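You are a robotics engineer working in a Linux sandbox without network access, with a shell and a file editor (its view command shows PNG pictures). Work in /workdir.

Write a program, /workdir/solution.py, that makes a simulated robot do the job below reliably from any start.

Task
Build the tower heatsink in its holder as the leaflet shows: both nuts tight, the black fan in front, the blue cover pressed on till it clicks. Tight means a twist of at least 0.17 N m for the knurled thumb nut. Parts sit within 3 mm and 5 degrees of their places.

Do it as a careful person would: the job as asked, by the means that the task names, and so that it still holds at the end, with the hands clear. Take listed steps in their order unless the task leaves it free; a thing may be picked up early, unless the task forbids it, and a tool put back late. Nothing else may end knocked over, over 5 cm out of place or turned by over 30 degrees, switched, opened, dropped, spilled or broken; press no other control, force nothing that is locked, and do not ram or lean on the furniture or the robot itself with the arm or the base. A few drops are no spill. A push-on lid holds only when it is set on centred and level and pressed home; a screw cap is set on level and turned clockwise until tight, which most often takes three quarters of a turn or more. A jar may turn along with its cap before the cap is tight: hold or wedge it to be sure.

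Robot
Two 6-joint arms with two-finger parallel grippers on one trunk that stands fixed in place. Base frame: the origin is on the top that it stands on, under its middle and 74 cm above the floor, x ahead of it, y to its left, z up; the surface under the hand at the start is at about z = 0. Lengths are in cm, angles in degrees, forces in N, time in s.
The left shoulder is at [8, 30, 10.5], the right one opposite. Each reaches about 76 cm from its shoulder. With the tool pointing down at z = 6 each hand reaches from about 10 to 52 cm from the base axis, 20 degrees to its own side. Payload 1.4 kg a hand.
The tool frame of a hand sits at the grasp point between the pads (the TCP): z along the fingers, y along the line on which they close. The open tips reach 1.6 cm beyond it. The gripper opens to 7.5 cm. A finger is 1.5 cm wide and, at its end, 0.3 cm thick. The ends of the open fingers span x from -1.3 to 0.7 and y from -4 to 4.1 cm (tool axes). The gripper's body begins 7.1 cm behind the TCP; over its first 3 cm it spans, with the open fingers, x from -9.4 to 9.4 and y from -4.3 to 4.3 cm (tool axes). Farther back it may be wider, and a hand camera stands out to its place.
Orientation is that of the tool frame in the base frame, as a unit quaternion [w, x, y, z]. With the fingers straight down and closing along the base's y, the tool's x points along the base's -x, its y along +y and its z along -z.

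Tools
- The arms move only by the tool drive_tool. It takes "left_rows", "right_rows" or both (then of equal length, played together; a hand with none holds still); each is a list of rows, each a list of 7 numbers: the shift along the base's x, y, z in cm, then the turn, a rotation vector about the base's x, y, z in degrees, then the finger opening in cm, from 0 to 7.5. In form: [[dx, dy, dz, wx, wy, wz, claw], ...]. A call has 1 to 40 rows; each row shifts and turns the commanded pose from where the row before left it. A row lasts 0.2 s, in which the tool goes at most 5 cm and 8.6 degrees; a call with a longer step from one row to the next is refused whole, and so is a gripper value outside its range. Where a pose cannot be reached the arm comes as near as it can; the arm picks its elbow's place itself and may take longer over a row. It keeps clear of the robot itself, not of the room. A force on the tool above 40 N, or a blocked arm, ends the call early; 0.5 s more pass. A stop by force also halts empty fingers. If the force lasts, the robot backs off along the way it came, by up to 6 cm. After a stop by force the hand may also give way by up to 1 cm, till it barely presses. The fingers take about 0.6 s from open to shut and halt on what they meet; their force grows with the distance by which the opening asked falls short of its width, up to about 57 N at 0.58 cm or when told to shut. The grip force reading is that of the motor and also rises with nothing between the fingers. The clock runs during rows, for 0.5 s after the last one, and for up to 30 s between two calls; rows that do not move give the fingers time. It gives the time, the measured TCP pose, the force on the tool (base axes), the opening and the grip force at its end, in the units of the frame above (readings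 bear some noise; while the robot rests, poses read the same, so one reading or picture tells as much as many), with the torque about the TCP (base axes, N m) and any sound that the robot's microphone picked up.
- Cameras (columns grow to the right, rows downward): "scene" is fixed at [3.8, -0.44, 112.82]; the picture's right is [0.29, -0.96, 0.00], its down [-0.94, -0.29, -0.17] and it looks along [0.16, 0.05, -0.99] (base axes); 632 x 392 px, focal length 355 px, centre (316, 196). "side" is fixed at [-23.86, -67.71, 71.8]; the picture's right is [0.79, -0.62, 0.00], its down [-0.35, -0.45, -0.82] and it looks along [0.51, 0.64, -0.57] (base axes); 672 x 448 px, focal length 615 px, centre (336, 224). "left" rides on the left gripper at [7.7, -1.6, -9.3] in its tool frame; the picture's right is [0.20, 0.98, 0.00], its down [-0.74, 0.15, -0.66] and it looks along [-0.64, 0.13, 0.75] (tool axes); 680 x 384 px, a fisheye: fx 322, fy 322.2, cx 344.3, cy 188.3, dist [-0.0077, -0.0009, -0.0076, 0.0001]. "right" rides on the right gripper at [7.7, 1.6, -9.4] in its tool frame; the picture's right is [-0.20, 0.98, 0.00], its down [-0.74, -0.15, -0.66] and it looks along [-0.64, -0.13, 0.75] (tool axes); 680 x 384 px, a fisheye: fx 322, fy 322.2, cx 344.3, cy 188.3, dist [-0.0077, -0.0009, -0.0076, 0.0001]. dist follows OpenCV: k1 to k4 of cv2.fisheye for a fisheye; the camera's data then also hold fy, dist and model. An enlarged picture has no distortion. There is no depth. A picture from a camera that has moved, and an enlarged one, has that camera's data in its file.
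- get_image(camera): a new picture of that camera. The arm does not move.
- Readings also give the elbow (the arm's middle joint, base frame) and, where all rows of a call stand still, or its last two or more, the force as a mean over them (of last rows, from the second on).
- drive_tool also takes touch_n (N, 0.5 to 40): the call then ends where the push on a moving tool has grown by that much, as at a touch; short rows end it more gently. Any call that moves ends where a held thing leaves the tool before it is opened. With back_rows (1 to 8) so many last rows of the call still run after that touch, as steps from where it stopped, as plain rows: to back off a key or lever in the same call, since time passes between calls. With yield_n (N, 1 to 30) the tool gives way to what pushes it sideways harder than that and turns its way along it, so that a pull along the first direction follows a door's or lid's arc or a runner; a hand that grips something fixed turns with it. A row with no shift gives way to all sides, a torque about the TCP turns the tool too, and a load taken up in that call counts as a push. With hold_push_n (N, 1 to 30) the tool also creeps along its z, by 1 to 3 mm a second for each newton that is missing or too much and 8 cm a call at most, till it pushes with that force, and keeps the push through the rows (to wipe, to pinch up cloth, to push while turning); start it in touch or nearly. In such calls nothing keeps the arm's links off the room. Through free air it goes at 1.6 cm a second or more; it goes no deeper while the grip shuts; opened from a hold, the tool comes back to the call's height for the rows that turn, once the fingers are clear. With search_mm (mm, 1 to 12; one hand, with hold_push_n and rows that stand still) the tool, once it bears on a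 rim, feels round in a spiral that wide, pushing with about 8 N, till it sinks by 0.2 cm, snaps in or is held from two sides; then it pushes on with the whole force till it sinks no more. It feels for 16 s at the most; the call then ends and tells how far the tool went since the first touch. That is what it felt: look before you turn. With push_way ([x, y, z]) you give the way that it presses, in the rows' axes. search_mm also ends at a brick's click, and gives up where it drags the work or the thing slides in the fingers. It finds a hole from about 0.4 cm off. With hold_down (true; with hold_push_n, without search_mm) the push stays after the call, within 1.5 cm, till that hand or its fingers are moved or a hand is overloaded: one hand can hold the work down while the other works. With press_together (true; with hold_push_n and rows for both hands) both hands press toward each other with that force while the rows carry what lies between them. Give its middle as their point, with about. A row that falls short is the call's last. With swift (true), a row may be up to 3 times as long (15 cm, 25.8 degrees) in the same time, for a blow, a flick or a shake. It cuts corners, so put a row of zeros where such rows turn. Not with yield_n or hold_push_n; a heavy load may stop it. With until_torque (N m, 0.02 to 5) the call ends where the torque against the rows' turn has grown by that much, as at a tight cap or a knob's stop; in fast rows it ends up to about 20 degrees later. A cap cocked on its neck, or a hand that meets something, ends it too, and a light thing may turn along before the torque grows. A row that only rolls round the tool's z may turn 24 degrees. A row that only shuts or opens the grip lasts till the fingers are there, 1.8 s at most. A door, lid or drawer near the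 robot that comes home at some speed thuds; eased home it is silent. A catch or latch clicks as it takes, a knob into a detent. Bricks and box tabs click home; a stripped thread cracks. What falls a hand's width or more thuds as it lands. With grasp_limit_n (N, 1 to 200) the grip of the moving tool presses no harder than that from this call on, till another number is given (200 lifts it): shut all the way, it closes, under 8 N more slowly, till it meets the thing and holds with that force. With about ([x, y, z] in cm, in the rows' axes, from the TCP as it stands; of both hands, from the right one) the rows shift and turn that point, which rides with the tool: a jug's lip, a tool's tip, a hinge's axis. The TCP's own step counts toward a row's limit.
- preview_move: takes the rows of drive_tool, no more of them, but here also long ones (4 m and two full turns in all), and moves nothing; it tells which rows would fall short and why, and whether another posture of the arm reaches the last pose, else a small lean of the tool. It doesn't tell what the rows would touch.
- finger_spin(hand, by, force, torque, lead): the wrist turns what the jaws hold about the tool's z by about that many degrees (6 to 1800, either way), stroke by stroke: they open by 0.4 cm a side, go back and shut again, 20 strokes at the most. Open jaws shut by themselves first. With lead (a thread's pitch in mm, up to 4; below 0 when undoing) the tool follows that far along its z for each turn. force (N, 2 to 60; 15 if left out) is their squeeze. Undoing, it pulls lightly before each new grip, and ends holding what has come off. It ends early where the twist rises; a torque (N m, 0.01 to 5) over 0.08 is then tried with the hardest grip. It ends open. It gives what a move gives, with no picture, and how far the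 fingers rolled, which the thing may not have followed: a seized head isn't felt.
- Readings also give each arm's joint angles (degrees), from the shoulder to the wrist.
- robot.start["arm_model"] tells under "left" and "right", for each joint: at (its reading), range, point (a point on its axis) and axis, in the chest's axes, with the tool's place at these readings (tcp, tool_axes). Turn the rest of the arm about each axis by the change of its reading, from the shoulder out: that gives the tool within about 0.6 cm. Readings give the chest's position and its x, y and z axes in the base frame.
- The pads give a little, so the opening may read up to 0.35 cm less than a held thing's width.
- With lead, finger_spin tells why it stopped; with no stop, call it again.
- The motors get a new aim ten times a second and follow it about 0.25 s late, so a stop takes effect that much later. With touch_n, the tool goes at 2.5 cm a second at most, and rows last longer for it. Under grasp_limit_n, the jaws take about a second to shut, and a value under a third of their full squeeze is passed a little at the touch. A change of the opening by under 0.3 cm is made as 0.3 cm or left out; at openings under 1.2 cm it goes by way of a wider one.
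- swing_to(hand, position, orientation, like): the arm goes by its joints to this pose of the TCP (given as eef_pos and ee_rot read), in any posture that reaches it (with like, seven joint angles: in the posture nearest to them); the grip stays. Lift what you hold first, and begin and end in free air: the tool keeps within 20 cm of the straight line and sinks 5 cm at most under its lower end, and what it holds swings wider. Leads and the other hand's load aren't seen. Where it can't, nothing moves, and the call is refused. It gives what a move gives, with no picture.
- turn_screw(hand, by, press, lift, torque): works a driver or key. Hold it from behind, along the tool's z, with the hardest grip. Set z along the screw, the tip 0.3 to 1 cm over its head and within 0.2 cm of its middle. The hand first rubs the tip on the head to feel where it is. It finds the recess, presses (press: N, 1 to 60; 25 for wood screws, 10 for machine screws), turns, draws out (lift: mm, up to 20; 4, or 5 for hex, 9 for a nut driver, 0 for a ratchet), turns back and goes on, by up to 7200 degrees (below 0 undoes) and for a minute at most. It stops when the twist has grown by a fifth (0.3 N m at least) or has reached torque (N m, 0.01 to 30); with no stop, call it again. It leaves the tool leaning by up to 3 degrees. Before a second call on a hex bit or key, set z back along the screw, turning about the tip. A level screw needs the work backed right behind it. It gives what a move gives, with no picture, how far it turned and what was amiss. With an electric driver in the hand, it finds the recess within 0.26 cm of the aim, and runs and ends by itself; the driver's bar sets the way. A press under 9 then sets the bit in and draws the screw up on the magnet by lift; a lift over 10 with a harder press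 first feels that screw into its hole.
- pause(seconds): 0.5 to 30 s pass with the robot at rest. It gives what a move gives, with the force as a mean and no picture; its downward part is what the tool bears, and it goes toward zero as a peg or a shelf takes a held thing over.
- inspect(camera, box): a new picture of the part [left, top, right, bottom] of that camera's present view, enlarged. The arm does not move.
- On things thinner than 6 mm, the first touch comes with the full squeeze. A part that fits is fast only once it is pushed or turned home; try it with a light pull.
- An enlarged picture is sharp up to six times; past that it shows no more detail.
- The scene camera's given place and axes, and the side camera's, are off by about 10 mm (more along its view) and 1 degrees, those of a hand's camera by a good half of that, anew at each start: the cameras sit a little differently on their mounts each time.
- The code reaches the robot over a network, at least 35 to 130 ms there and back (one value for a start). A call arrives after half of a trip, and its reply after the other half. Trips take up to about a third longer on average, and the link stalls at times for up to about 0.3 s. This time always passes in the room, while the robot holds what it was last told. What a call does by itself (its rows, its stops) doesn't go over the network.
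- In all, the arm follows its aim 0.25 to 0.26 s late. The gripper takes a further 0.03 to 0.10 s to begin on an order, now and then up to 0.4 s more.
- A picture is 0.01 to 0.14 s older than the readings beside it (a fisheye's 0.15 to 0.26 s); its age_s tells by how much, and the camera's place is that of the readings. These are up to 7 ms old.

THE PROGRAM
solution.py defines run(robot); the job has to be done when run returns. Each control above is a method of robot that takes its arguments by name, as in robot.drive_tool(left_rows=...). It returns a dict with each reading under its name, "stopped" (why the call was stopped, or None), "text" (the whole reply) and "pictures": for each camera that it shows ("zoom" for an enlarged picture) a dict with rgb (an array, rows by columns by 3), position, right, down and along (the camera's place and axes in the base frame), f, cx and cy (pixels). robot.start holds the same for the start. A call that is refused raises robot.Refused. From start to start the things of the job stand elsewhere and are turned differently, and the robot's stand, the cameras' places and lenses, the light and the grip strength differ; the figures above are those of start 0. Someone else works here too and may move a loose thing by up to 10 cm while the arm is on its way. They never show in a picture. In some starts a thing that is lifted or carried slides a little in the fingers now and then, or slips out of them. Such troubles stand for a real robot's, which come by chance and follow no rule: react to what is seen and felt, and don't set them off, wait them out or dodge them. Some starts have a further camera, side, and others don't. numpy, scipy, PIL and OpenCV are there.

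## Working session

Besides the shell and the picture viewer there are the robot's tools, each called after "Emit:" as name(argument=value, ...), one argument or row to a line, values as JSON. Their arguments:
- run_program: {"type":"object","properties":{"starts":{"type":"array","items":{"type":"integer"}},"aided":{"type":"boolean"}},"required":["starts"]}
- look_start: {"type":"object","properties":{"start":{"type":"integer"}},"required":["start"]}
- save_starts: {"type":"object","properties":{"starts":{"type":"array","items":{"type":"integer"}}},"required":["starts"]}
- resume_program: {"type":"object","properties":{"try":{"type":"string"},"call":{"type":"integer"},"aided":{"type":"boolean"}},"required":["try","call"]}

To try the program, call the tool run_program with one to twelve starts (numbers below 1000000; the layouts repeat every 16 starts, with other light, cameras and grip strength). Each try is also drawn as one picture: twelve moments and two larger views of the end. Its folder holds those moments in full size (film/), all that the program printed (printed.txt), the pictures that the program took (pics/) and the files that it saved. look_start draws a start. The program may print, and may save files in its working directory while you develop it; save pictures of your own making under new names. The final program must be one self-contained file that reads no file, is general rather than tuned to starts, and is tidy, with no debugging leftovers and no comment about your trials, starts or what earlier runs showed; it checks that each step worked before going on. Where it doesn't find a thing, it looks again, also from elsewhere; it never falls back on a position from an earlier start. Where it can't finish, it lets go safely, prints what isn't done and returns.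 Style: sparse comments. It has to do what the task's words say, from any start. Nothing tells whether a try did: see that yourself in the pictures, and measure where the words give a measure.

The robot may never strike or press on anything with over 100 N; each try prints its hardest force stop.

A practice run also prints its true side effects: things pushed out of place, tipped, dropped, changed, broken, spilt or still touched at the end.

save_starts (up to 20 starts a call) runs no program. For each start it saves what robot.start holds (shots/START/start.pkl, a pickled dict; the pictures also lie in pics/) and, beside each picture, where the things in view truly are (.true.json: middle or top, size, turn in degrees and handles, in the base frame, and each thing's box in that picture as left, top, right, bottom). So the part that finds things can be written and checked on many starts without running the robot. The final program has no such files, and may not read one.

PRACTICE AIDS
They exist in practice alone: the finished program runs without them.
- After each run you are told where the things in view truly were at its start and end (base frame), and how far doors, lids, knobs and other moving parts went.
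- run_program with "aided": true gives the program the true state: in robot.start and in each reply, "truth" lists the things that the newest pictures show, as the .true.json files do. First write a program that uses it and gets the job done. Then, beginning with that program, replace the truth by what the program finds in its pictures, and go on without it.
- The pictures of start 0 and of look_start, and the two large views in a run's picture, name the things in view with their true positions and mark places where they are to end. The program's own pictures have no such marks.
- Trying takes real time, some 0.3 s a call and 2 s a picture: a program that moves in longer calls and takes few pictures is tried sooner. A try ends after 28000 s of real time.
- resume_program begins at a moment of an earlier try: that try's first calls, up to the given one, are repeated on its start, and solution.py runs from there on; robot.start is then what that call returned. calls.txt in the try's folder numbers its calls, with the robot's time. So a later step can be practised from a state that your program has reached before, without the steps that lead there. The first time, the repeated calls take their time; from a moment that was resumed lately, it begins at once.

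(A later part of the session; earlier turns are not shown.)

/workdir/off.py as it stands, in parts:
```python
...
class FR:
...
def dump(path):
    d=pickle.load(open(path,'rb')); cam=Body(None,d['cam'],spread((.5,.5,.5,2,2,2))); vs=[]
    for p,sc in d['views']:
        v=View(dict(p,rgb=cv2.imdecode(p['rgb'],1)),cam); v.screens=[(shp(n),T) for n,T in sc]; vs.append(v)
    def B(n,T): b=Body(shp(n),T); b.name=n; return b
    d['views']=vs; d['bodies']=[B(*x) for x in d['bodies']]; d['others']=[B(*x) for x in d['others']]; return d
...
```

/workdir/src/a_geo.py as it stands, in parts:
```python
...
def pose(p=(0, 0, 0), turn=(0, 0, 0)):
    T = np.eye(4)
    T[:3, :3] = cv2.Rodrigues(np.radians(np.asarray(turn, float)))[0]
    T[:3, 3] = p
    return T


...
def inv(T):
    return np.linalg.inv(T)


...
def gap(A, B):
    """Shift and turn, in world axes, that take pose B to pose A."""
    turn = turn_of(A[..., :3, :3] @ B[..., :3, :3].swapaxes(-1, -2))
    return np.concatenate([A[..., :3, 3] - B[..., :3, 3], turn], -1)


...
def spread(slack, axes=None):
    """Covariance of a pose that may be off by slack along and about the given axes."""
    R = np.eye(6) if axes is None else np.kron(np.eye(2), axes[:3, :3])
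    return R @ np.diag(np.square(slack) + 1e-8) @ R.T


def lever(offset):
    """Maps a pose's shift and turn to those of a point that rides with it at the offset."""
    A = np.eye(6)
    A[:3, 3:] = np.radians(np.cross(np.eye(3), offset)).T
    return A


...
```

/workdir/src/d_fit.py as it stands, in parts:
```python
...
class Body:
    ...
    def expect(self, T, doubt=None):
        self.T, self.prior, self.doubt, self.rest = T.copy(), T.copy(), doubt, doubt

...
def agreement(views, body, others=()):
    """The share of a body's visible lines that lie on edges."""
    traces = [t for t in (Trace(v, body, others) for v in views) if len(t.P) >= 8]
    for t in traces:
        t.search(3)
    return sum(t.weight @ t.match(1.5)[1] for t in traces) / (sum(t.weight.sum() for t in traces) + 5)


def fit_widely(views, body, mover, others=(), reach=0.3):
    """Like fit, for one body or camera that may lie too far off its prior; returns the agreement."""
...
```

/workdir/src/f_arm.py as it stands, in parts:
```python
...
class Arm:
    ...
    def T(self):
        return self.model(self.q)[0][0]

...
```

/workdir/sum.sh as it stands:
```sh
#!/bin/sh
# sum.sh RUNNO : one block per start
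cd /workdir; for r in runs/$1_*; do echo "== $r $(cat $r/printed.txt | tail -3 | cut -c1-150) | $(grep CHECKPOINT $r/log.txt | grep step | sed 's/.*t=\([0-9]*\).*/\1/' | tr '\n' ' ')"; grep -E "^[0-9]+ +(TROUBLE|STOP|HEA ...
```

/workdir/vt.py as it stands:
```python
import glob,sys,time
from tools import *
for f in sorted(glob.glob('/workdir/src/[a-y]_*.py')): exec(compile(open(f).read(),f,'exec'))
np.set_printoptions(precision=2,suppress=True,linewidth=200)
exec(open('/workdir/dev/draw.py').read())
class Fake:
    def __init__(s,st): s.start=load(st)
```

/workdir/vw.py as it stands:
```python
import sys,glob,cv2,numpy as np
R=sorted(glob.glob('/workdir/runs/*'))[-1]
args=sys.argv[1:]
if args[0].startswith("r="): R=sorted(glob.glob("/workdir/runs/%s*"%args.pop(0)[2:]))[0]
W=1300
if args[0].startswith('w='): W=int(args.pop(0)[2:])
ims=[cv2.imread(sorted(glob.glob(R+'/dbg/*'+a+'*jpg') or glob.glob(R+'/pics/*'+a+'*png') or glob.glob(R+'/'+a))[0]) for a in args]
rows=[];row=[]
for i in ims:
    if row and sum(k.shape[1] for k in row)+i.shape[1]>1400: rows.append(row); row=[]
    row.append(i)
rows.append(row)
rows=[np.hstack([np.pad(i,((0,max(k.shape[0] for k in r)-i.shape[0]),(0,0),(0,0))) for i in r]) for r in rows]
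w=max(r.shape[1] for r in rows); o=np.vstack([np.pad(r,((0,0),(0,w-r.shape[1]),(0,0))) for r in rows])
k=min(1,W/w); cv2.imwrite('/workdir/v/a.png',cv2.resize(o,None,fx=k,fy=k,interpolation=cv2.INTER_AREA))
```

```bash
cd /workdir; ./sum.sh 064; sed -n 1,200p runs/064_start60/log.txt | cut -c1-170 | sed -n 14,110p
```

```text
== runs/064_start60 Stopped: the left arm can't reach its goal. Not done: the base, the pipes, the clamp bar, the front nut, the back nut, the fin packs, the white fan, t | 84 
147 TROUBLE the base doesn't go in;199 SLID;223 SLID;247 TROUBLE the base doesn't go in;248 TROUBLE the left arm can't reach its goal;249 TROUBLE the left arm can't reach its goal;250 TROUBLE the left arm can't reach its goal;251 TROUBLE the left arm can't reach its goal;252 TROUBLE the left arm can't reach its goal;253 TROUBLE the left arm can't reach its goal;254 GAVE UP the left arm can't reach its goal;

== runs/064_start61 Stopped: no hand can take the bar. Not done: the clamp bar, the front nut, the back nut, the fin packs, the white fan, the black fan, the cover, press | 254 302 349 404 466 
49 find bar;57 find bar ((.61), ([ 20.15, -47.94]));63 find bar;65 find bar;67 find bar;69 find bar;71 find bar;74 find bar ((.57), ([42.43, 23.33]));225 TROUBLE no hand can take the bar;225 TROUBLE no hand can take the bar;225 TROUBLE no hand can take the bar;225 TROUBLE no hand can take the bar;225 TROUBLE no hand can take the bar;225 TROUBLE no hand can take the bar;225 TROUBLE no hand can take the bar;225 TROUBLE no hand can take the bar;225 GAVE UP no hand can take the bar;

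== runs/064_start62 Stopped: the black fan is nowhere to be seen. Not done: the black fan, the cover, pressing the cover on | 82 179 218 258 298 522 903 1209 1255 1305 1378 1422 1487 
95 SLID;115 SLID;140 SLID;167 SLID;195 STOP (left hand): the held thing left the tool; the commanded pose;195 TROUBLE the bar slipped out of the fingers;197 slipped at [26.78 17.53 5.02];204 find bar;212 find bar ((.91), ([26.43, 21.15]));227 STOP (left hand): the held thing left the tool; the commanded pose;227 TROUBLE the bar slipped out of the fingers;229 slipped at [26.85 21.25 3.44];236 find bar;244 find bar ((.92), ([26.3 , 21.55]));654 SLID;735 HEARD thud;735 STOP (right hand): the held thing left the tool; the commanded pos;735 TROUBLE the black fan slipped out of the fingers;737 slipped at [ 38.13 -24.27 17.33];744 find black fan;752 find black fan;754 find black fan;756 find black fan;758 find black fan;760 find black fan;763 find black fan;765 find black fan;767 find black fan;769 find black fan;769 GAVE UP the black fan is nowhere to be seen;

== runs/064_start63 The heatsink is built. | 85 237 278 329 384 572 912 1338 1382 1419 1468 1514 1576 1648 1703 1727 
71 find base ((.70), ([18.18, 3.93]));77 find base;85 find base ((.70), ([18.17, 3.94]));91 find base;232 STOP (right hand): the held thing left the tool; the commanded pos;232 TROUBLE the bar slipped out of the fingers;234 slipped at [18.75 15.71 7.13];241 find bar;249 find bar ((.78), ([18.41, 16.03]));807 SLID;834 HEARD snap;

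== runs/064_start64 Stopped: the black fan is nowhere to be seen. Not done: the black fan, the cover, pressing the cover on | 84 131 177 224 271 378 694 1034 1082 1132 1181 1264 1338 
198 SLID;589 SLID;624 STOP (right hand): the held thing left the tool; the commanded pos;624 TROUBLE the black fan slipped out of the fingers;626 slipped at [ 34.64 -17.84 11.82];633 find black fan ((.62), ([ 34.5 , -18.42]));639 find black fan;647 find black fan ((.62), ([ 34.5 , -18.42]));653 find black fan;663 SLID;750 find black fan ((.50), ([ 9.39, -4.63]));756 find black fan;764 find black fan ((.57), ([ 9.41, -4.64]));770 find black fan;804 find black fan;812 find black fan;814 find black fan;816 find black fan;818 find black fan;820 find black fan;823 find black fan;825 find black fan;827 find black fan;829 find black fan;831 find black fan;831 GAVE UP the black fan is nowhere to be seen;

== runs/064_start65 The heatsink is built. | 199 312 363 408 461 594 929 1317 1367 1411 1464 1535 1600 1670 1720 1741 
49 find black fan ((.44), ([ 47.03, -19.7 ]));55 find black fan;63 find black fan ((.54), ([ 47.03, -19.71]));69 find black fan;710 SLID;811 HEARD snap;

43 goal 3.00
46 study base 0.66 0.66 [ 0.14  0.1   0.   -0.   -0.   -0.01]
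46 goal 0.97
49 study base 0.64 0.64 [-0.06  0.03  0.   -0.   -0.   -0.08]
51 grasp miss [ 0.01 -0.1  -0.15 -0.11 -0.   -0.16]
52 width 5.13 5.20
54 grip base 0.52 [ 0.01  0.   -0.11 -0.07 -0.3   0.12] 0.52 [ 0.01  0.   -0.13 -0.   -0.65  0.2 ]
54 CHECKPOINT held1 t=110 real=119 cpu=25 rss=312
54 goal 1.30
58 grip base 0.59 [-0.    0.02 -0.12 -0.11 -0.2   0.09] 0.59 [-0.    0.02 -0.12 -0.14 -0.26  0.08]
58 fix left 0.19 0.25 [ 0.24  0.1   0.14  0.17  0.   -0.07]
58 align [-0.08  0.12  0.05 -0.25  0.21 -0.11] 
64 grip base 0.59 [ 0.01  0.02 -0.12 -0.08 -0.07  0.11] 0.59 [ 0.02  0.02 -0.13 -0.01 -0.06  0.18]
64 fix left 0.19 0.28 [ 0.12  0.11  0.06  0.54 -0.03  0.05]
64 align [ 0.03 -0.17  0.1  -0.55  0.02 -0.04] 
73 feed [ 0.    0.   -0.08] [-0.07 -0.02  0.1  -0.72 -0.26 -0.04] [-1.35  2.52 14.46]
74 feed [ 0.07  0.02 -0.08] [-0.07 -0.03  0.1  -0.72 -0.26 -0.04] [-1.49  2.61 14.65]
75 feed [ 0.08  0.1  -0.08] [-0.02 -0.01  0.1  -0.7  -0.24  0.04] [-3.31  4.86 11.46]
76 feed [ 0.11  0.01 -0.08] [-0.   -0.05  0.07 -0.64 -0.15  0.1 ] [-4.1   6.01 12.99]
77 feed [ 0.19  0.16 -0.08] [ 0.14  0.07  0.09 -0.64 -0.11  0.26] [-1.84  1.93 13.41]
78 feed [-0.1   0.07 -0.08] [-0.01 -0.04  0.14 -0.8  -0.15  0.11] [-1.65  2.32 13.41]
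79 feed [ 0.05  0.02 -0.08] [ 0.03 -0.02  0.13 -0.72 -0.23  0.12] [-3.88  5.39 11.69]
80 feed [-0.03  0.21 -0.08] [ 0.02 -0.03  0.13 -0.88 -0.38  0.16] [-1.17  1.98 13.41]
81 feed [-0.13  0.08 -0.08] [-0.09 -0.06  0.08 -0.98 -0.35 -0.09] [-0.12  2.81 14.38]
87 grip base 0.55 [ 0.03  0.02 -0.14 -0.11 -0.39  0.14] 0.56 [-0.    0.02 -0.13 -0.19 -1.57  0.09]
87 fix left 0.19 0.26 [ 0.15 -0.2   0.04  0.36 -0.02  0.06]
87 align [ 0.01  0.06  0.06  0.36 -0.19  0.02] 
94 feed [ 0.    0.   -0.08] [-0.06 -0.01  0.12 -0.2  -0.13  0.05] [-0.91  2.3  13.14]
95 feed [ 0.06  0.01 -0.08] [-0.06 -0.01  0.11 -0.2  -0.13  0.05] [-1.18  2.14 12.83]
96 feed [ 0.07  0.07 -0.08] [ 0.02  0.06  0.11 -0.28 -0.05  0.03] [-1.05  1.78 13.07]
97 feed [ 0.06 -0.09 -0.08] [-0.01  0.04  0.09 -0.28 -0.05  0.03] [-1.65  3.01 13.89]
98 feed [ 0.14 -0.03 -0.08] [-0.01  0.04  0.09 -0.28 -0.05  0.03] [-1.53  3.01 13.65]
99 feed [ 0.01 -0.09 -0.08] [-0.09 -0.02  0.11 -0.26 -0.23 -0.01] [-1.85  3.67 13.37]
100 feed [ 0.23 -0.15 -0.08] [-0.03 -0.    0.1  -0.1   0.09 -0.08] [-4.43  5.87 12.46]
101 feed [ 0.22  0.02 -0.08] [ 0.09  0.1   0.1  -0.18  0.05  0.09] [-1.56  2.8  15.09]
102 feed [ 0.05 -0.24 -0.08] [-0.1  -0.07  0.09 -0.2  -0.01 -0.14] [-3.19  5.27 12.  ]
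106 grip base 0.58 [ 0.03  0.02 -0.14 -0.13 -0.32  0.15] 0.59 [-0.    0.02 -0.13 -0.17 -1.71  0.13]
106 fix left 0.19 0.33 [ 0.14  0.13  0.08  0.44 -0.08 -0.01]
106 align [-0.15 -0.14  0.17 -0.32 -0.02  0.01] 
115 feed [ 0.    0.   -0.08] [ 0.04  0.12  0.08  0.09 -0.09 -0.14] [-1.48  3.22 15.08]
116 feed [-0.04 -0.12 -0.08] [ 0.01  0.09  0.06  0.08 -0.09 -0.14] [-3.62  6.71 13.62]
117 feed [-0.1  -0.16 -0.08] [-0.    0.08  0.06  0.08 -0.09 -0.14] [-3.18  6.67 13.89]
118 feed [-0.08 -0.34 -0.08] [-0.01  0.05  0.03  0.08 -0.1  -0.14] [-3.01  7.84 13.96]
119 feed [ 0.   -0.3  -0.08] [-0.01  0.05  0.03  0.08 -0.1  -0.14] [-3.08  7.31 14.68]
120 feed [-0.12 -0.37 -0.08] [-0.05  0.03  0.04  0.34 -0.04 -0.24] [-0.24  5.91 16.23]
121 feed [ 0.05 -0.49 -0.08] [-0.01  0.04  0.02  0.5   0.15 -0.12] [-3.66  8.51 15.17]
122 feed [ 0.02 -0.37 -0.08] [-0.02  0.05  0.06  0.58  0.07 -0.11] [-0.38  4.88 16.  ]
123 feed [-0.04 -0.58 -0.08] [-0.02  0.02  0.03  0.68  0.13 -0.21] [-2.52  8.76 15.52]
129 grip base 0.57 [ 0.04  0.02 -0.15 -0.15 -0.35  0.15] 0.58 [ 0.    0.02 -0.14 -0.27 -1.86  0.09]
129 fix left 0.08 0.33 [ 0.06  0.1   0.02  0.15 -0.06  0.05]
129 align [-0.1  -0.12  0.18 -0.35  0.29 -0.01] 
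138 feed [ 0.    0.   -0.08] [-0.05  0.15  0.07  0.09 -0.19  0.08] [-0.56  4.21 15.58]
139 feed [ 0.05 -0.15 -0.08] [-0.05  0.12  0.06  0.25 -0.03  0.05] [-3.86  7.56 13.08]
140 feed [ 0.05 -0.22 -0.08] [-0.04  0.12  0.06  0.25 -0.03  0.05] [-3.87  7.5  13.36]
141 feed [ 0.1  -0.44 -0.08] [-0.06  0.09  0.06  0.85  0.19 -0.02] [-3.03  9.26 14.82]
142 feed [ 0.24 -0.43 -0.08] [-0.04  0.1   0.06  0.93  0.27 -0.04] [-3.91  9.   14.71]
143 feed [ 0.14 -0.56 -0.08] [-0.06  0.07  0.07  1.01  0.35 -0.06] [-1.3   7.55 16.11]
144 feed [ 0.33 -0.6  -0.08] [-0.05  0.11  0.06  1.11  0.44  0.01] [-4.9   8.61 14.62]
145 feed [ 0.33 -0.54 -0.08] [-0.04  0.11  0.06  1.11  0.44  0.01] [-4.65  8.32 15.17]
146 feed [ 0.28 -0.6  -0.08] [-0.04  0.11  0.06  1.11  0.44  0.01] [-4.27  8.43 15.12]
147 TROUBLE the base doesn't go in
148 grip base 0.59 [ 0.04  0.01 -0.12 -0.11 -0.24  0.15] 0.61 [ 0.03  0.02 -0.14 -0.07 -1.4   0.24]
153 grip base 0.59 [ 0.01  0.02 -0.14 -0.24 -1.47  0.17] 0.61 [-0.02  0.02 -0.14 -0.28 -2.6   0.16]
153 fix left 0.11 0.31 [ 0.1  -0.09 -0.1  -0.01  0.15  0.04]
153 align [ 0.03  0.2   0.2   1.32 -0.25 -0.06] 
159 grip base 0.61 [ 0.03  0.03 -0.14 -0.21 -0.49  0.18] 0.63 [-0.01  0.02 -0.13 -0.21 -2.27  0.18]
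159 fix left 0.10 0.42 [ 0.11 -0.05 -0.1   0.08  0.03 -0.09]
159 align [-0.01 -0.08  0.21 -1.09 -0.19  0.13] 
168 feed [ 0.    0.   -0.08] [-0.05  0.06 -0.02  0.    0.11 -0.17] [-1.02  3.56  6.32]
169 feed [ 0.05 -0.06 -0.08] [-0.05  0.06 -0.02  0.    0.11 -0.17] [-2.05  4.64  5.52]
170 feed [ 0.06 -0.07 -0.08] [-0.03  0.08 -0.03  0.08  0.06  0.01] [-3.64  4.79  5.  ]
171 feed [ 0.1  -0.24 -0.08] [-0.08  0.06 -0.04  0.34  0.28 -0.13] [-0.46  3.19  8.64]
172 feed [ 0.25 -0.21 -0.08] [-0.01  0.1  -0.06  0.26  0.24  0.05] [-4.13  5.54  6.56]
173 feed [ 0.12 -0.33 -0.08] [-0.09  0.04 -0.06  0.26  0.2  -0.11] [-1.83  5.68  7.65]
174 feed [ 0.34 -0.45 -0.08] [-0.08  0.04 -0.06  0.52  0.45 -0.09] [-3.62  7.14  6.99]
175 feed [ 0.38 -0.33 -0.08] [-0.03  0.08 -0.05  0.58  0.39  0.01] [-1.79  3.3   9.17]
176 feed [ 0.32 -0.58 -0.08] [-0.07  0.04 -0.07  0.6   0.53 -0.11] [-3.88  6.88  7.55]
181 grip base 0.54 [ 0.07  0.03 -0.15 -0.21 -0.63  0.08] 0.61 [-0.03  0.02 -0.14 -0.23 -4.44  0.08]
181 fix left 0.08 0.53 [ 0.06  0.02 -0.14  0.13 -0.19  0.2 ]
181 align [-0.03 -0.09  0.23 -0.11  0.1  -0.14] 
186 feed [ 0.    0.   -0.08] [ 0.05  0.11 -0.03  0.01 -0.22 -0.08] [0.28 0.78 4.23]
187 feed [-0.05 -0.11 -0.08] [-0.01  0.07 -0.04  0.09 -0.14 -0.1 ] [-0.13  2.59  2.89]
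188 feed [-0.09 -0.13 -0.08] [-0.03  0.09 -0.02  0.09 -0.14 -0.1 ] [-0.13  2.35  3.4 ]
189 feed [-0.06 -0.31 -0.08] [-0.05  0.05 -0.04  0.35 -0.09 -0.2 ] [-1.85  5.48  2.31]
190 feed [ 0.06 -0.27 -0.08] [-0.03  0.06 -0.05  0.43  0.03 -0.06] [-2.14  5.38  2.65]
191 feed [-0.04 -0.36 -0.08] [-0.03  0.06 -0.05  0.43  0.03 -0.06] [-2.13  5.32  2.36]
192 feed [ 0.12 -0.51 -0.08] [-0.02  0.04 -0.08  0.79  0.34 -0.13] [-2.8   6.    3.68]
193 feed [ 0.1  -0.38 -0.08] [-0.02  0.05 -0.04  0.79  0.18 -0.1 ] [1.4  1.52 5.34]
194 feed [ 0.03 -0.6  -0.08] [-0.04  0.03 -0.08  0.95  0.17 -0.1 ] [-2.73  6.93  4.04]
199 grip base 0.53 [ 0.08  0.03 -0.16 -0.19 -0.69  0.07] 0.62 [-0.04  0.02 -0.13 -0.21 -4.98  0.07]
199 SLID
199 fix left 0.07 0.53 [ 0.01 -0.02 -0.08  0.14 -0.15  0.04]
199 align [-0.01  0.02  0.08  3.93  0.11  0.01] 
204 grip base 0.62 [-0.01 -0.    0.   -0.04 -0.41 -0.03] 0.63 [-0.03 -0.    0.01 -0.1  -0.95 -0.08]
204 fix left 0.10 0.55 [ 0.06 -0.12  0.02  0.12 -0.21  0.04]
204 align [-0.06  0.08 -0.12  0.27 -0.04 -0.06] 
211 feed [ 0.    0.   -0.08] [-0.01 -0.03 -0.07 -0.03  0.1  -0.12] [0.62 0.1  6.28]
```

```bash
cd /workdir && sed -n 1,14p runs/064_start60/log.txt | cut -c1-200; python3 vw.py r=064_start60 0058_fix 0064_fix 0204_fix
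```

```text
11 survey holder 0.67 leaflet 0.74 carton 0.67 carton 0.63 rack 1.33 cover 0.86 base 0.70 nut 0.90 nut 0.90 pack 0.89 pack 0.88 pack 0.87 pack 0.85 bar 0.79 black fan 0.72 white fan 0.76
11 [('leaflet', array([51.51, -8.85]), 0), ('carton', array([48.45, 44.91]), 0), ('carton', array([ 48.07, -58.17]), 0), ('rack', array([44.89, 19.79]), 0), ('cover', array([44.06,  3.87]), 164), ('ba
18 fix left 5.47 0.53 [ 0.2   1.8   0.16  3.25 -0.29  1.35]
20 fix left 0.52 0.32 [-0.06  0.34 -0.19  0.53  0.6  -0.57]
22 fix left 0.37 0.58 [ 0.14 -0.36 -0.3  -0.41  0.02  0.07]
24 fix left 0.31 0.54 [ 0.33 -0.2   0.05  0.51  0.19  0.14]
26 fix left 0.20 0.54 [ 0.18 -0.07 -0.09 -0.39 -0.51  0.05]
34 fix right 5.12 0.60 [ 0.96  0.55 -0.1  -3.98 -0.41  4.59]
36 fix right 0.61 0.68 [-0.28  0.17 -0.01  0.46 -0.4  -0.23]
38 fix right 0.37 0.60 [ 0.07 -0.03 -0.15 -0.76 -0.04 -0.05]
40 fix right 0.27 0.63 [ 0.01 -0.02 -0.1  -0.22 -0.04  0.16]
42 fix right 0.22 0.61 [-0.    0.03  0.01  0.09 -0.06 -0.06]
42 CHECKPOINT step00 t=84 real=100 cpu=22 rss=312
43 goal 3.00
```

View /workdir/v/a.png

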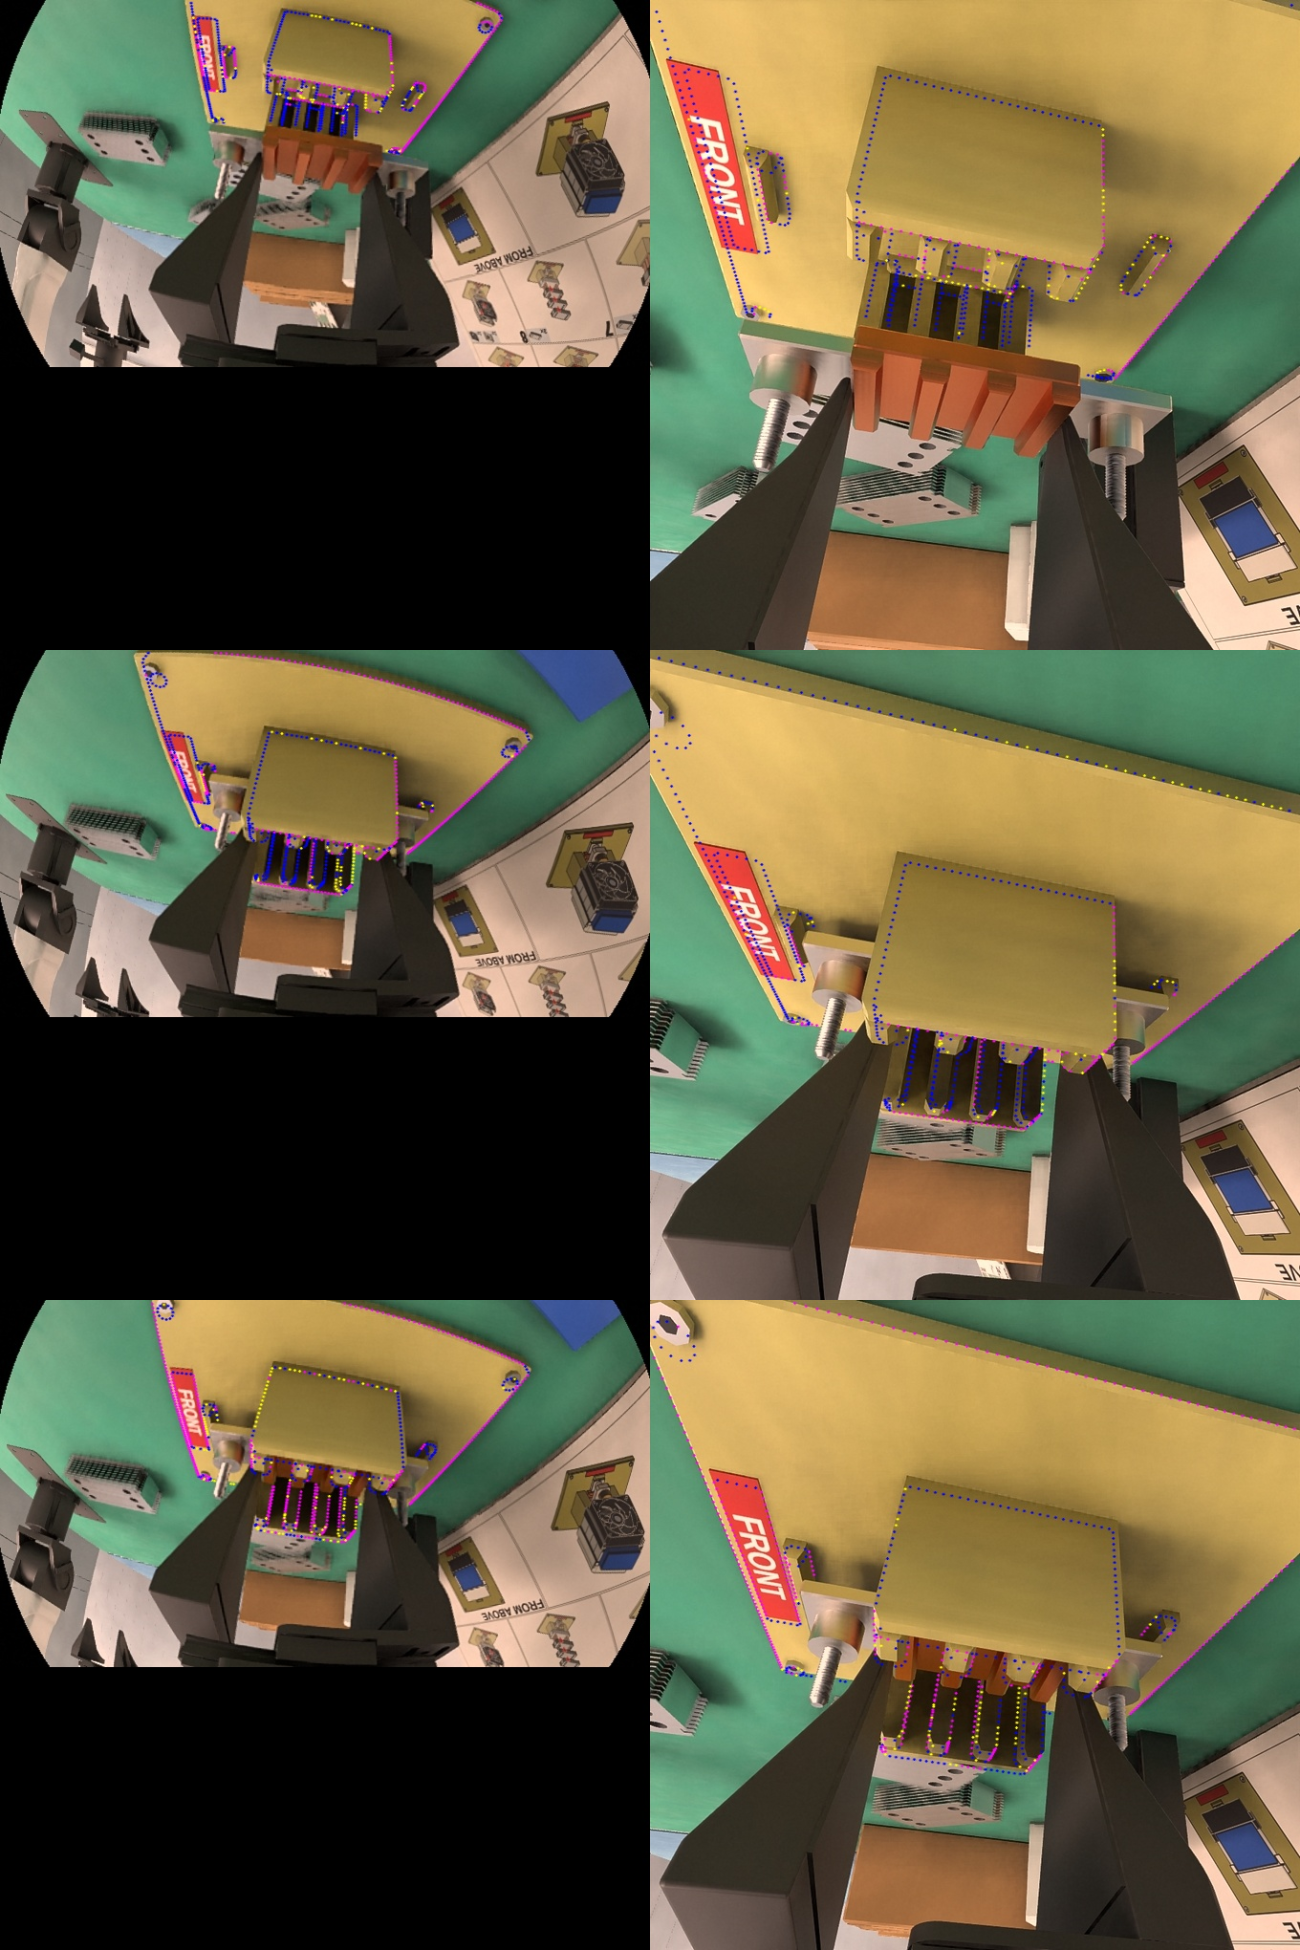

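```bash
cd /workdir && cat src/d_fit.py | sed -n 22,200p; cat off.py; python3 vw.py r=064_start60 0018_fix 0020_fix 0022_fix 0026_fix
```

```text
    def gaps(self, centres, radii):
        """How far rows of balls keep from the body."""
        distance = self.shape.distance(carry(inv(self.T), centres).reshape(-1, 3), np.tile(radii + 3, len(centres)))
        return distance.reshape(len(centres), -1) - radii


class View:
    def __init__(self, picture, camera=None):
        self.picture = picture  # dev
        self.rgb = picture["rgb"]
        self.size = np.array(self.rgb.shape[1::-1])
        self.told = np.eye(4)
        axes = np.array([picture["right"], picture["down"], picture["along"]]).T
        self.told[:3, :3] = Rotation.from_matrix(axes).as_matrix()
        self.told[:3, 3] = picture["position"]
        self.camera = camera or Body(None, self.told)
        self.f = np.array([picture["f"], picture.get("fy", picture["f"])])
        self.centre = np.array([picture["cx"], picture["cy"]])
        self.dist = picture["dist"] if picture.get("model") == "fisheye" else None
        self.screens = []
        self.tensors, self.paints = {}, {}

    def lens(self, Q):
        if self.dist is None:
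            return Q[..., :2] / np.maximum(Q[..., 2:], 1e-3) * self.f + self.centre
        r = norm(Q[..., :2]) + 1e-9
        angle = np.arctan2(r, Q[..., 2])
        bent = angle * np.polyval([*self.dist[::-1], 1], np.minimum(angle, 1.25) ** 2)
        return Q[..., :2] * (bent / r)[..., None] * self.f + self.centre

    def project(self, P):
        return self.lens(carry(inv(self.camera.T), P))

    def pixels(self, point):
        """Pixels per cm at a point."""
        return self.f[0] / norm(point - self.camera.T[:3, 3])

    def covers(self, bodies):
        """Shapes and poses of the bodies and of all else that stands in the way of this view."""
        return [(b.shape, b.T) for b in bodies] + [(shape, self.camera.T @ T) for shape, T in self.screens]

    def inside(self, u, margin=3):
        ok = ((u > margin) & (u < self.size - margin)).all(-1)
        return ok if self.dist is None else ok & (norm(u - self.centre) < 1.03 * self.f[0])

    def sample(self, image, u):
        grid = np.clip(u - 0.5, -9, 9999).astype(np.float32).reshape(len(u), -1, 2)
        out = cv2.remap(image, grid, None, cv2.INTER_LINEAR, borderMode=cv2.BORDER_CONSTANT)
        return out.reshape(u.shape[:-1] + image.shape[2:])

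    def tensor(self, blur):
        if blur not in self.tensors:
            image = cv2.GaussianBlur(self.rgb.astype(np.float32), (0, 0), blur)
            gx, gy = (cv2.Scharr(image, -1, *order, scale=np.hypot(blur, 0.8) / 13) for order in ((1, 0), (0, 1)))
            self.tensors[blur] = np.dstack([(gx * gx).sum(2), (gx * gy).sum(2), (gy * gy).sum(2)])
        return self.tensors[blur]

    def contrast(self, u, normal, blur):
        """Height of the colour step across the given normals."""
        J = self.sample(self.tensor(blur), u)
        nx, ny = normal[..., 0], normal[..., 1]
        along = J[..., 0] * nx * nx + 2 * J[..., 1] * nx * ny + J[..., 2] * ny * ny
        return np.sqrt(np.maximum(along - 3 * (J[..., 0] + J[..., 2] - along), 0))


class Trace:
    """The lines of a body that one view shows."""

    def __init__(self, view, body, others=()):
        self.view, self.body = view, body
        eye = view.camera.T[:3, 3]
        P, tangent, weight = body.shape.edges(carry(inv(body.T), eye))
        world = carry(body.T, P)
        keep = np.flatnonzero((weight > 0) & view.inside(view.project(world)))
        screens = [(b.shape, b.T, -0.012) for b in {body, *others}]
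        screens += [(shape, view.camera.T @ T, 0.08) for shape, T in view.screens]
        for shape, T, grow in screens:
            if len(keep):
                keep = keep[~shape.hides(carry(inv(T), eye), carry(inv(T), world[keep]), grow)]
        self.index, self.P, self.tangent, self.weight = keep, P[keep], tangent[keep], weight[keep]
        self.place()

    def place(self):
        self.world = carry(self.body.T, self.P)
        self.u = self.view.project(self.world)
        step = self.view.project(carry(self.body.T, self.P + 0.01 * self.tangent)) - self.u
        self.normal = unit(step[:, ::-1] * [1, -1])

    def search(self, reach):
        """Finds the picture's edges within reach pixels of each point."""
        blur = 0.8 if reach < 7 else 1.5 if reach < 16 else 2.5
        offsets = np.linspace(-reach - 1, reach + 1, 2 * min(int(2 * reach) + 2, 24) + 1)
        c = self.view.contrast(self.u[:, None] + offsets[:, None] * self.normal[:, None], self.normal[:, None], blur)
        left, mid, right = c[:, :-2], c[:, 1:-1], c[:, 2:]
        peak = (mid > left) & (mid >= right) & (mid > 6)
        shift = 0.5 * (left - right) / np.minimum(left - 2 * mid + right, -1e-6)
        self.found = offsets[1:-1] + np.clip(shift, -1, 1) * (offsets[1] - offsets[0])
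        self.strength = peak * mid ** 2 / (mid ** 2 + 20 ** 2)
        self.step = peak * mid
        self.u0, self.normal0 = self.u, self.normal

    def match(self, width):
        """Each point's signed distance from its best edge, and how much it counts."""
        miss = self.found - ((self.u - self.u0) * self.normal0).sum(1)[:, None]
        near = 1 / (1 + (miss / width) ** 2) ** 2
        best = np.arange(len(miss)), (near * self.strength * np.sqrt(self.step)).argmax(1)
        return miss[best], (near * self.strength)[best]

    def slopes(self):
        """Pixels across each line per cm that its point moves."""
        moved = self.view.project(self.world[:, None] + 0.01 * np.eye(3)) - self.u[:, None]
        return (moved * self.normal0[:, None]).sum(2) / 0.01


def fit(views, bodies, reach=0.4, others=()):
    """Moves doubtful bodies and cameras till the lines lie on the pictures' edges; rest is the doubt that is left."""
    movers = [b for b in dict.fromkeys([*bodies, *(v.camera for v in views)]) if b.doubt is not None]
    slots, n = {b: slice(6 * k, 6 * k + 6) for k, b in enumerate(movers)}, 6 * len(movers)
    stiff = np.zeros((n, n))
    for b in movers:
        stiff[slots[b], slots[b]] = np.linalg.inv(b.doubt)
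    for shrink in (1, 0.6, 0.35, 0.2, 0.1, 0):
        traces = [Trace(v, b, [*bodies, *others]) for v in views for b in bodies if v.camera in slots or b in slots]
        traces = [t for t in traces if len(t.P) >= 8]
        for t in traces:
            t.reach = max(reach * shrink * t.view.pixels(t.world.mean(0)), 2.5)
            t.search(t.reach)
        for share in (0.8, 0.6, 0.45, 0.4):
            H, g = stiff.copy(), stiff @ np.concatenate([gap(b.prior, b.T) for b in movers])
            for t in traces:
                miss, weight = t.match(t.reach * share)
                slopes, J = t.slopes(), np.zeros((len(miss), n))
                for b, sign in ((t.body, 1), (t.view.camera, -1)):
                    if b in slots:
                        J[:, slots[b]] = sign * np.c_[slopes, np.radians(np.cross(t.world - b.T[:3, 3], slopes))]
                weight = weight * t.weight / t.reach ** 2
                H += (J.T * weight) @ J
                g += J.T @ (weight * miss)
            step = np.linalg.solve(H, g)
            for b in movers:
                b.T = nudge(b.T, step[slots[b]])
            for t in traces:
                t.place()
    rest = np.linalg.inv(H)
    for b in movers:
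        b.rest = rest[slots[b], slots[b]]


def agreement(views, body, others=()):
    """The share of a body's visible lines that lie on edges."""
    traces = [t for t in (Trace(v, body, others) for v in views) if len(t.P) >= 8]
    for t in traces:
        t.search(3)
    return sum(t.weight @ t.match(1.5)[1] for t in traces) / (sum(t.weight.sum() for t in traces) + 5)


def fit_widely(views, body, mover, others=(), reach=0.3):
    """Like fit, for one body or camera that may lie too far off its prior; returns the agreement."""
    tries = np.random.default_rng(0).multivariate_normal(np.zeros(6), mover.doubt, 2000)
    poses, scores = nudge(mover.prior, tries), 0.0
    mover.T = mover.prior.copy()
    for t in (Trace(v, body, others) for v in views):
        if len(t.P) >= 8:
            some = slice(None, None, len(t.P) // 100 + 1)
            moved = carry(poses, t.P[some]) if mover is body else carry(mover.T @ inv(poses), t.world[some])
            blur = int(np.clip(0.1 * t.view.pixels(t.world.mean(0)), 2, 5))
            c = t.view.contrast(t.view.project(moved), t.normal[some], blur)
            scores = scores + (c ** 2 / (c ** 2 + 20 ** 2)) @ t.weight[some]
    results = []
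    for T in [mover.prior, *poses[np.argsort(-np.atleast_1d(scores))[:4]]]:
        mover.T = T.copy()
        fit(views, [body], reach, others)
        off = gap(mover.T, mover.prior)
        share = agreement(views, body, others)
        results.append((share - 0.002 * off @ np.linalg.solve(mover.doubt, off), share, mover.T, mover.rest))
    _, share, mover.T, mover.rest = max(results, key=lambda r: r[0])
    return share
exec(open("/workdir/vt.py").read())
import os
os.makedirs('/tmp/off',exist_ok=True); _d=os.getcwd(); os.chdir('/tmp/off'); exec(open('/workdir/dev/base.py').read()); os.chdir(_d)
class FR:
    start=None; Refused=Exception
def note(*a): print(*['%.2f'%x if isinstance(x,(float,np.floating)) else x for x in a])
G=builtins.G; G['note']=note
def ck(run,label):
    import glob
    return restore(FR(),glob.glob('/workdir/runs/%s/ck_%s.pkl'%('%03d_*'%run if isinstance(run,int) else run,label))[0])
def why(a,q,opening=None):
    P,r=a.balls(np.atleast_2d(q),opening); out=[]
    for b in a.obstacles():
        d=b.shape.distance(carry(inv(b.T),P[0]),r+3)-r
        if d.min()<3: out.append((getattr(b,'name','wall'),round(d.min(),2),int(d.argmin())-len(r),P[0][d.argmin()],r[d.argmin()]))
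    return out
def shp(n): return SHAPES[n] if isinstance(n,str) else make_fingers(n)
def dump(path):
    d=pickle.load(open(path,'rb')); cam=Body(None,d['cam'],spread((.5,.5,.5,2,2,2))); vs=[]
    for p,sc in d['views']:
        v=View(dict(p,rgb=cv2.imdecode(p['rgb'],1)),cam); v.screens=[(shp(n),T) for n,T in sc]; vs.append(v)
    def B(n,T): b=Body(shp(n),T); b.name=n; return b
    d['views']=vs; d['bodies']=[B(*x) for x in d['bodies']]; d['others']=[B(*x) for x in d['others']]; return d
def pfit(make,p,free,cases,reach=(6,4,3,2.5,2.5),sig=.3):
    """cases: (views, body, others, mover); make(p)->Shape"""
    p=dict(p); p0=dict(p)
    for r in reach:
        S=make(p); D={k:make({**p,k:p[k]+.004}) for k in free}
        H=np.eye(len(free))/sig**2; g=np.array([(p0[k]-p[k])/sig**2 for k in free]); sc=[]
        for views,body,others,mover in cases:
            body.shape=S; fit(views,[body],r*.02,others); sc.append(agreement(views,body,others))
            Js=[];ws=[];ms=[]
            for v in views:
                t=Trace(v,body,others)
                if len(t.P)<8: continue
                t.search(r); m,w=t.match(r*.5); sl=t.slopes(); eye=carry(inv(body.T),v.camera.T[:3,3]); cols=[]
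                for k in free:
                    P=D[k].edges(eye)[0]
                    if len(P)!=len(S.edges(eye)[0]): print('count',k); cols.append(0*m); continue
                    d=(P[t.index]-t.P)/.004; d[norm(d)>5]=0; cols.append((sl*(d@body.T[:3,:3].T)).sum(1))
                Js.append(np.c_[np.array(cols).T,sl,np.radians(np.cross(t.world-body.T[:3,3],sl))]); ws.append(w*t.weight/r**2); ms.append(m)
            if not Js: continue
            J,w,m=np.vstack(Js),np.concatenate(ws),np.concatenate(ms); A=(J.T*w)@J; b=J.T@(w*m); n=len(free)
            K=A[:n,n:]@np.linalg.inv(A[n:,n:]+np.linalg.inv(spread((.5,.5,.5,2,2,2)))); H+=A[:n,:n]-K@A[n:,:n]; g+=b[:n]-K@b[n:]
        for k,s in zip(free,np.linalg.solve(H,g)): p[k]+=float(s)
    print('agree',np.round(sc,2)); print({k:'%.3f+-%.3f'%(p[k],s) for k,s in zip(free,np.sqrt(np.diag(np.linalg.inv(H))))}); return p
def replay_overview(j,run,n):
    import json
    from PIL import Image
    def pic(n):
        f=glob.glob('/workdir/runs/%s/pics/%03d_*.png'%(run,n))[0]; d=json.load(open(f[:-3]+'json')); d['rgb']=np.array(Image.open(f).convert('RGB')); return d
    it=iter(range(n,n+9))
    class Rb:
        def get_image(s,**k): return dict(pictures=dict(scene=pic(next(it))))
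        def inspect(s,**k): return dict(pictures=dict(zoom=pic(next(it))))
    j.robot=Rb(); return j.overview()
```

View /workdir/v/a.png

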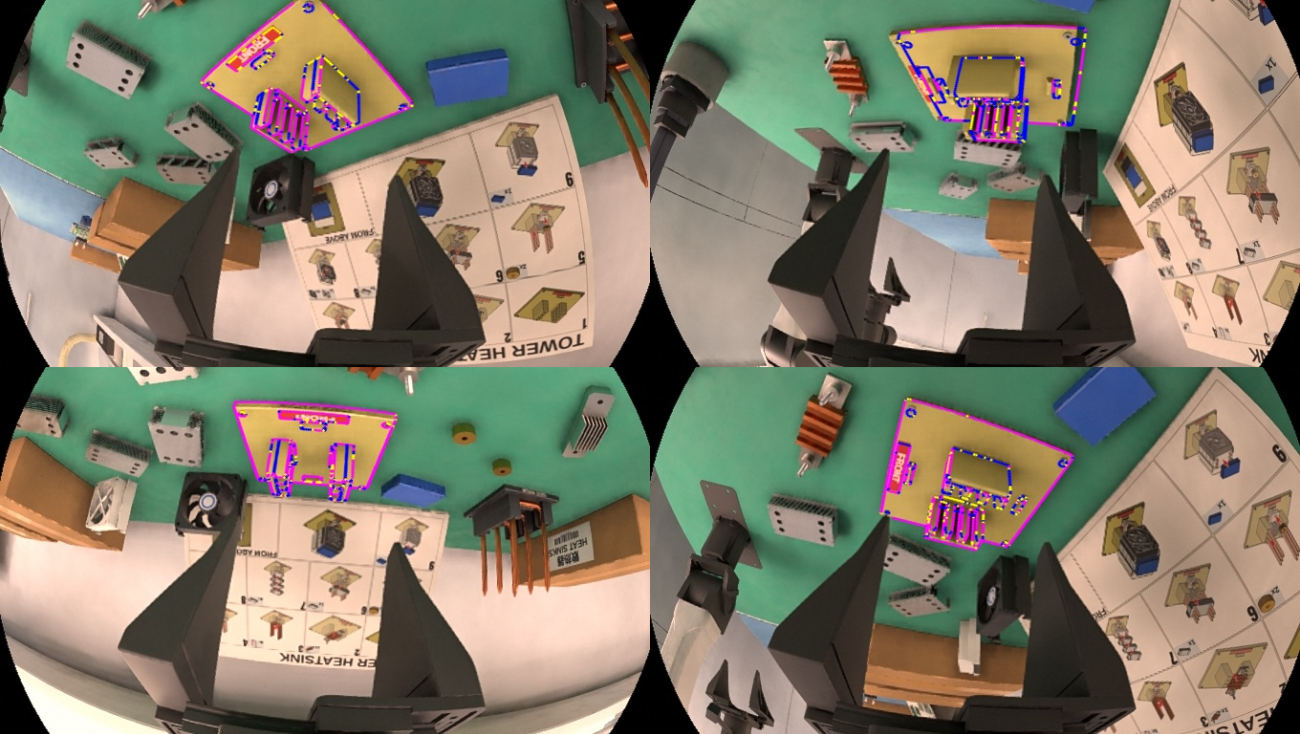

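```bash
cd /workdir && nproc; free -g | head -2; ls runs/*/dbg/*_fix.pkl | wc -l; ls -d runs/*/dbg | cut -d/ -f2 | tr '\n' ' '; cat > fx.py <<'EOF'
exec(open('/workdir/off.py').read())
import sys,time
from multiprocessing import Pool
def one(f):
    try: d=dump(f)
    except Exception as e: return None
    vs,bs=d['views'],d['bodies']; cam=vs[0].camera; H=bs[0]
    s0=agreement(vs,H,bs); T0=cam.T.copy()
    A=lever(H.T[:3,3]-cam.T[:3,3]); B=np.linalg.inv(A)
    cam.expect(d['prior'],d['doubt']+B@spread((.25,.25,.25,1,1,1))@B.T); t=time.time()
    s1=fit_widely(vs,H,cam,bs)
    P=H.T@pose((0,0,4)); off=gap(T0@inv(cam.T)@P,P)
    return f,s0,s1,off,len(bs),len(vs),time.time()-t
if __name__=='__main__':
    fs=sorted(sum((glob.glob('/workdir/runs/%s*/dbg/*_fix.pkl'%p) for p in sys.argv[1:]),[]))
    with Pool(2) as p: R=[r for r in p.map(one,fs,8) if r]
    pickle.dump(R,open('/tmp/fx.pkl','wb'))
    print(len(R),'cpu',np.mean([r[-1] for r in R]))
    for f,s0,s1,off,n,nv,t in R:
        if s1>s0+.04 or s0<.42: print(f[14:],n,nv,'%.2f %.2f'%(s0,s1),off)
EOF
OMP_NUM_THREADS=1 OPENBLAS_NUM_THREADS=1 timeout 550 python3 fx.py 064
```

```text
2
               total        used        free      shared  buff/cache   available
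Mem:               3           0           2           0           0           3
2737
009_start3 013_start3 014_start3 015_start3 016_start3 021_start3 022_start3 023_start3 024_start3 025_start3 027_start3 028_start3 030_start3 031_start3 032_start3 033_start3 034_start3 035_start3 036_start10 036_start14 036_start8 036_start9 037_start0 037_start1 037_start2 037_start4 037_start5 037_start6 039_start0 039_start1 039_start2 039_start4 039_start5 039_start6 040_start0 040_start1 040_start3 040_start4 040_start5 040_start7 041_start10 041_start11 041_start12 041_start13 041_start8 041_start9 042_start0 042_start14 042_start15 042_start3 042_start4 042_start7 044_start16 044_start17 044_start18 044_start21 044_start22 044_start23 046_start19 046_start20 046_start22 046_start24 046_start25 046_start26 048_start27 048_start28 048_start29 048_start30 048_start31 048_start32 053_start27 053_start31 053_start33 053_start34 053_start39 053_start45 054_start34 054_start35 054_start36 054_start37 054_start38 054_start40 055_start41 055_start42 055_start43 055_start44 055_start46 055_start47 056_start1 056_start2 056_start3 056_start5 056_start6 056_start9 057_start1 057_start2 057_start4 057_start5 057_start7 057_start9 058_start48 058_start49 058_start50 058_start51 058_start52 058_start53 059_start1 059_start49 059_start51 059_start6 060_start6 061_start49 062_start54 062_start55 062_start56 062_start57 062_start58 062_start59 063_start56 064_start60 064_start61 064_start62 064_start63 064_start64 064_start65 144 cpu 0.49011655151844025
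064_start60/dbg/0020_fix.pkl 1 1 0.32 0.61 [-0.63  0.63  0.17 -0.81  0.96 -0.28]
064_start60/dbg/0024_fix.pkl 1 1 0.53 0.66 [-0.08  0.28  0.19 -0.33  0.28  0.08]
064_start60/dbg/0026_fix.pkl 1 1 0.54 0.63 [-0.04  0.34  0.09 -0.59  0.01  0.01]
064_start60/dbg/0058_fix.pkl 1 2 0.25 0.69 [-0.18  0.38  0.33 -0.56  0.28 -0.38]
064_start60/dbg/0064_fix.pkl 1 2 0.28 0.71 [-0.18  0.51  0.21 -0.26  0.2  -0.12]
064_start60/dbg/0087_fix.pkl 1 2 0.26 0.71 [-0.21  0.16  0.25 -0.41  0.25 -0.23]
064_start60/dbg/0106_fix.pkl 1 2 0.33 0.71 [-0.16  0.53  0.2  -0.4   0.25 -0.19]
064_start60/dbg/0129_fix.pkl 1 2 0.33 0.54 [-0.16  0.13  0.2  -0.29  0.31 -0.24]
064_start60/dbg/0153_fix.pkl 1 2 0.31 0.69 [-0.08  0.4   0.2  -0.3   0.29 -0.15]
064_start60/dbg/0159_fix.pkl 1 2 0.42 0.56 [-0.01  0.06  0.1  -0.36  0.45 -0.27]
064_start60/dbg/0181_fix.pkl 1 2 0.53 0.71 [-0.    0.4   0.01 -0.29  0.04 -0.11]
064_start60/dbg/0199_fix.pkl 1 2 0.53 0.71 [ 0.    0.39  0.01 -0.27  0.05 -0.04]
064_start60/dbg/0204_fix.pkl 1 2 0.55 0.72 [ 0.    0.31  0.01 -0.19  0.05 -0.02]
064_start60/dbg/0223_fix.pkl 1 2 0.55 0.72 [ 0.    0.31  0.   -0.16  0.05 -0.08]
064_start60/dbg/0229_fix.pkl 1 2 0.58 0.71 [ 0.01  0.22  0.01 -0.09  0.09 -0.05]
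064_start63/dbg/0286_fix.pkl 5 2 0.07 0.08 [-0.09  0.07 -0.05  0.01  0.04  0.  ]
064_start63/dbg/0812_fix.pkl 14 2 0.00 0.00 [-0.11 -0.01  0.01 -0.01  0.   -0.04]
064_start64/dbg/0087_fix.pkl 2 2 0.51 0.56 [ 0.03 -0.   -0.01  0.01  0.18  0.24]
064_start65/dbg/0592_fix.pkl 8 2 0.66 0.71 [ 0.    0.05 -0.   -0.16 -0.07  0.22]
064_start65/dbg/0790_fix.pkl 14 2 0.00 0.00 [-0.04 -0.03  0.03  0.   -0.01 -0.03]
```

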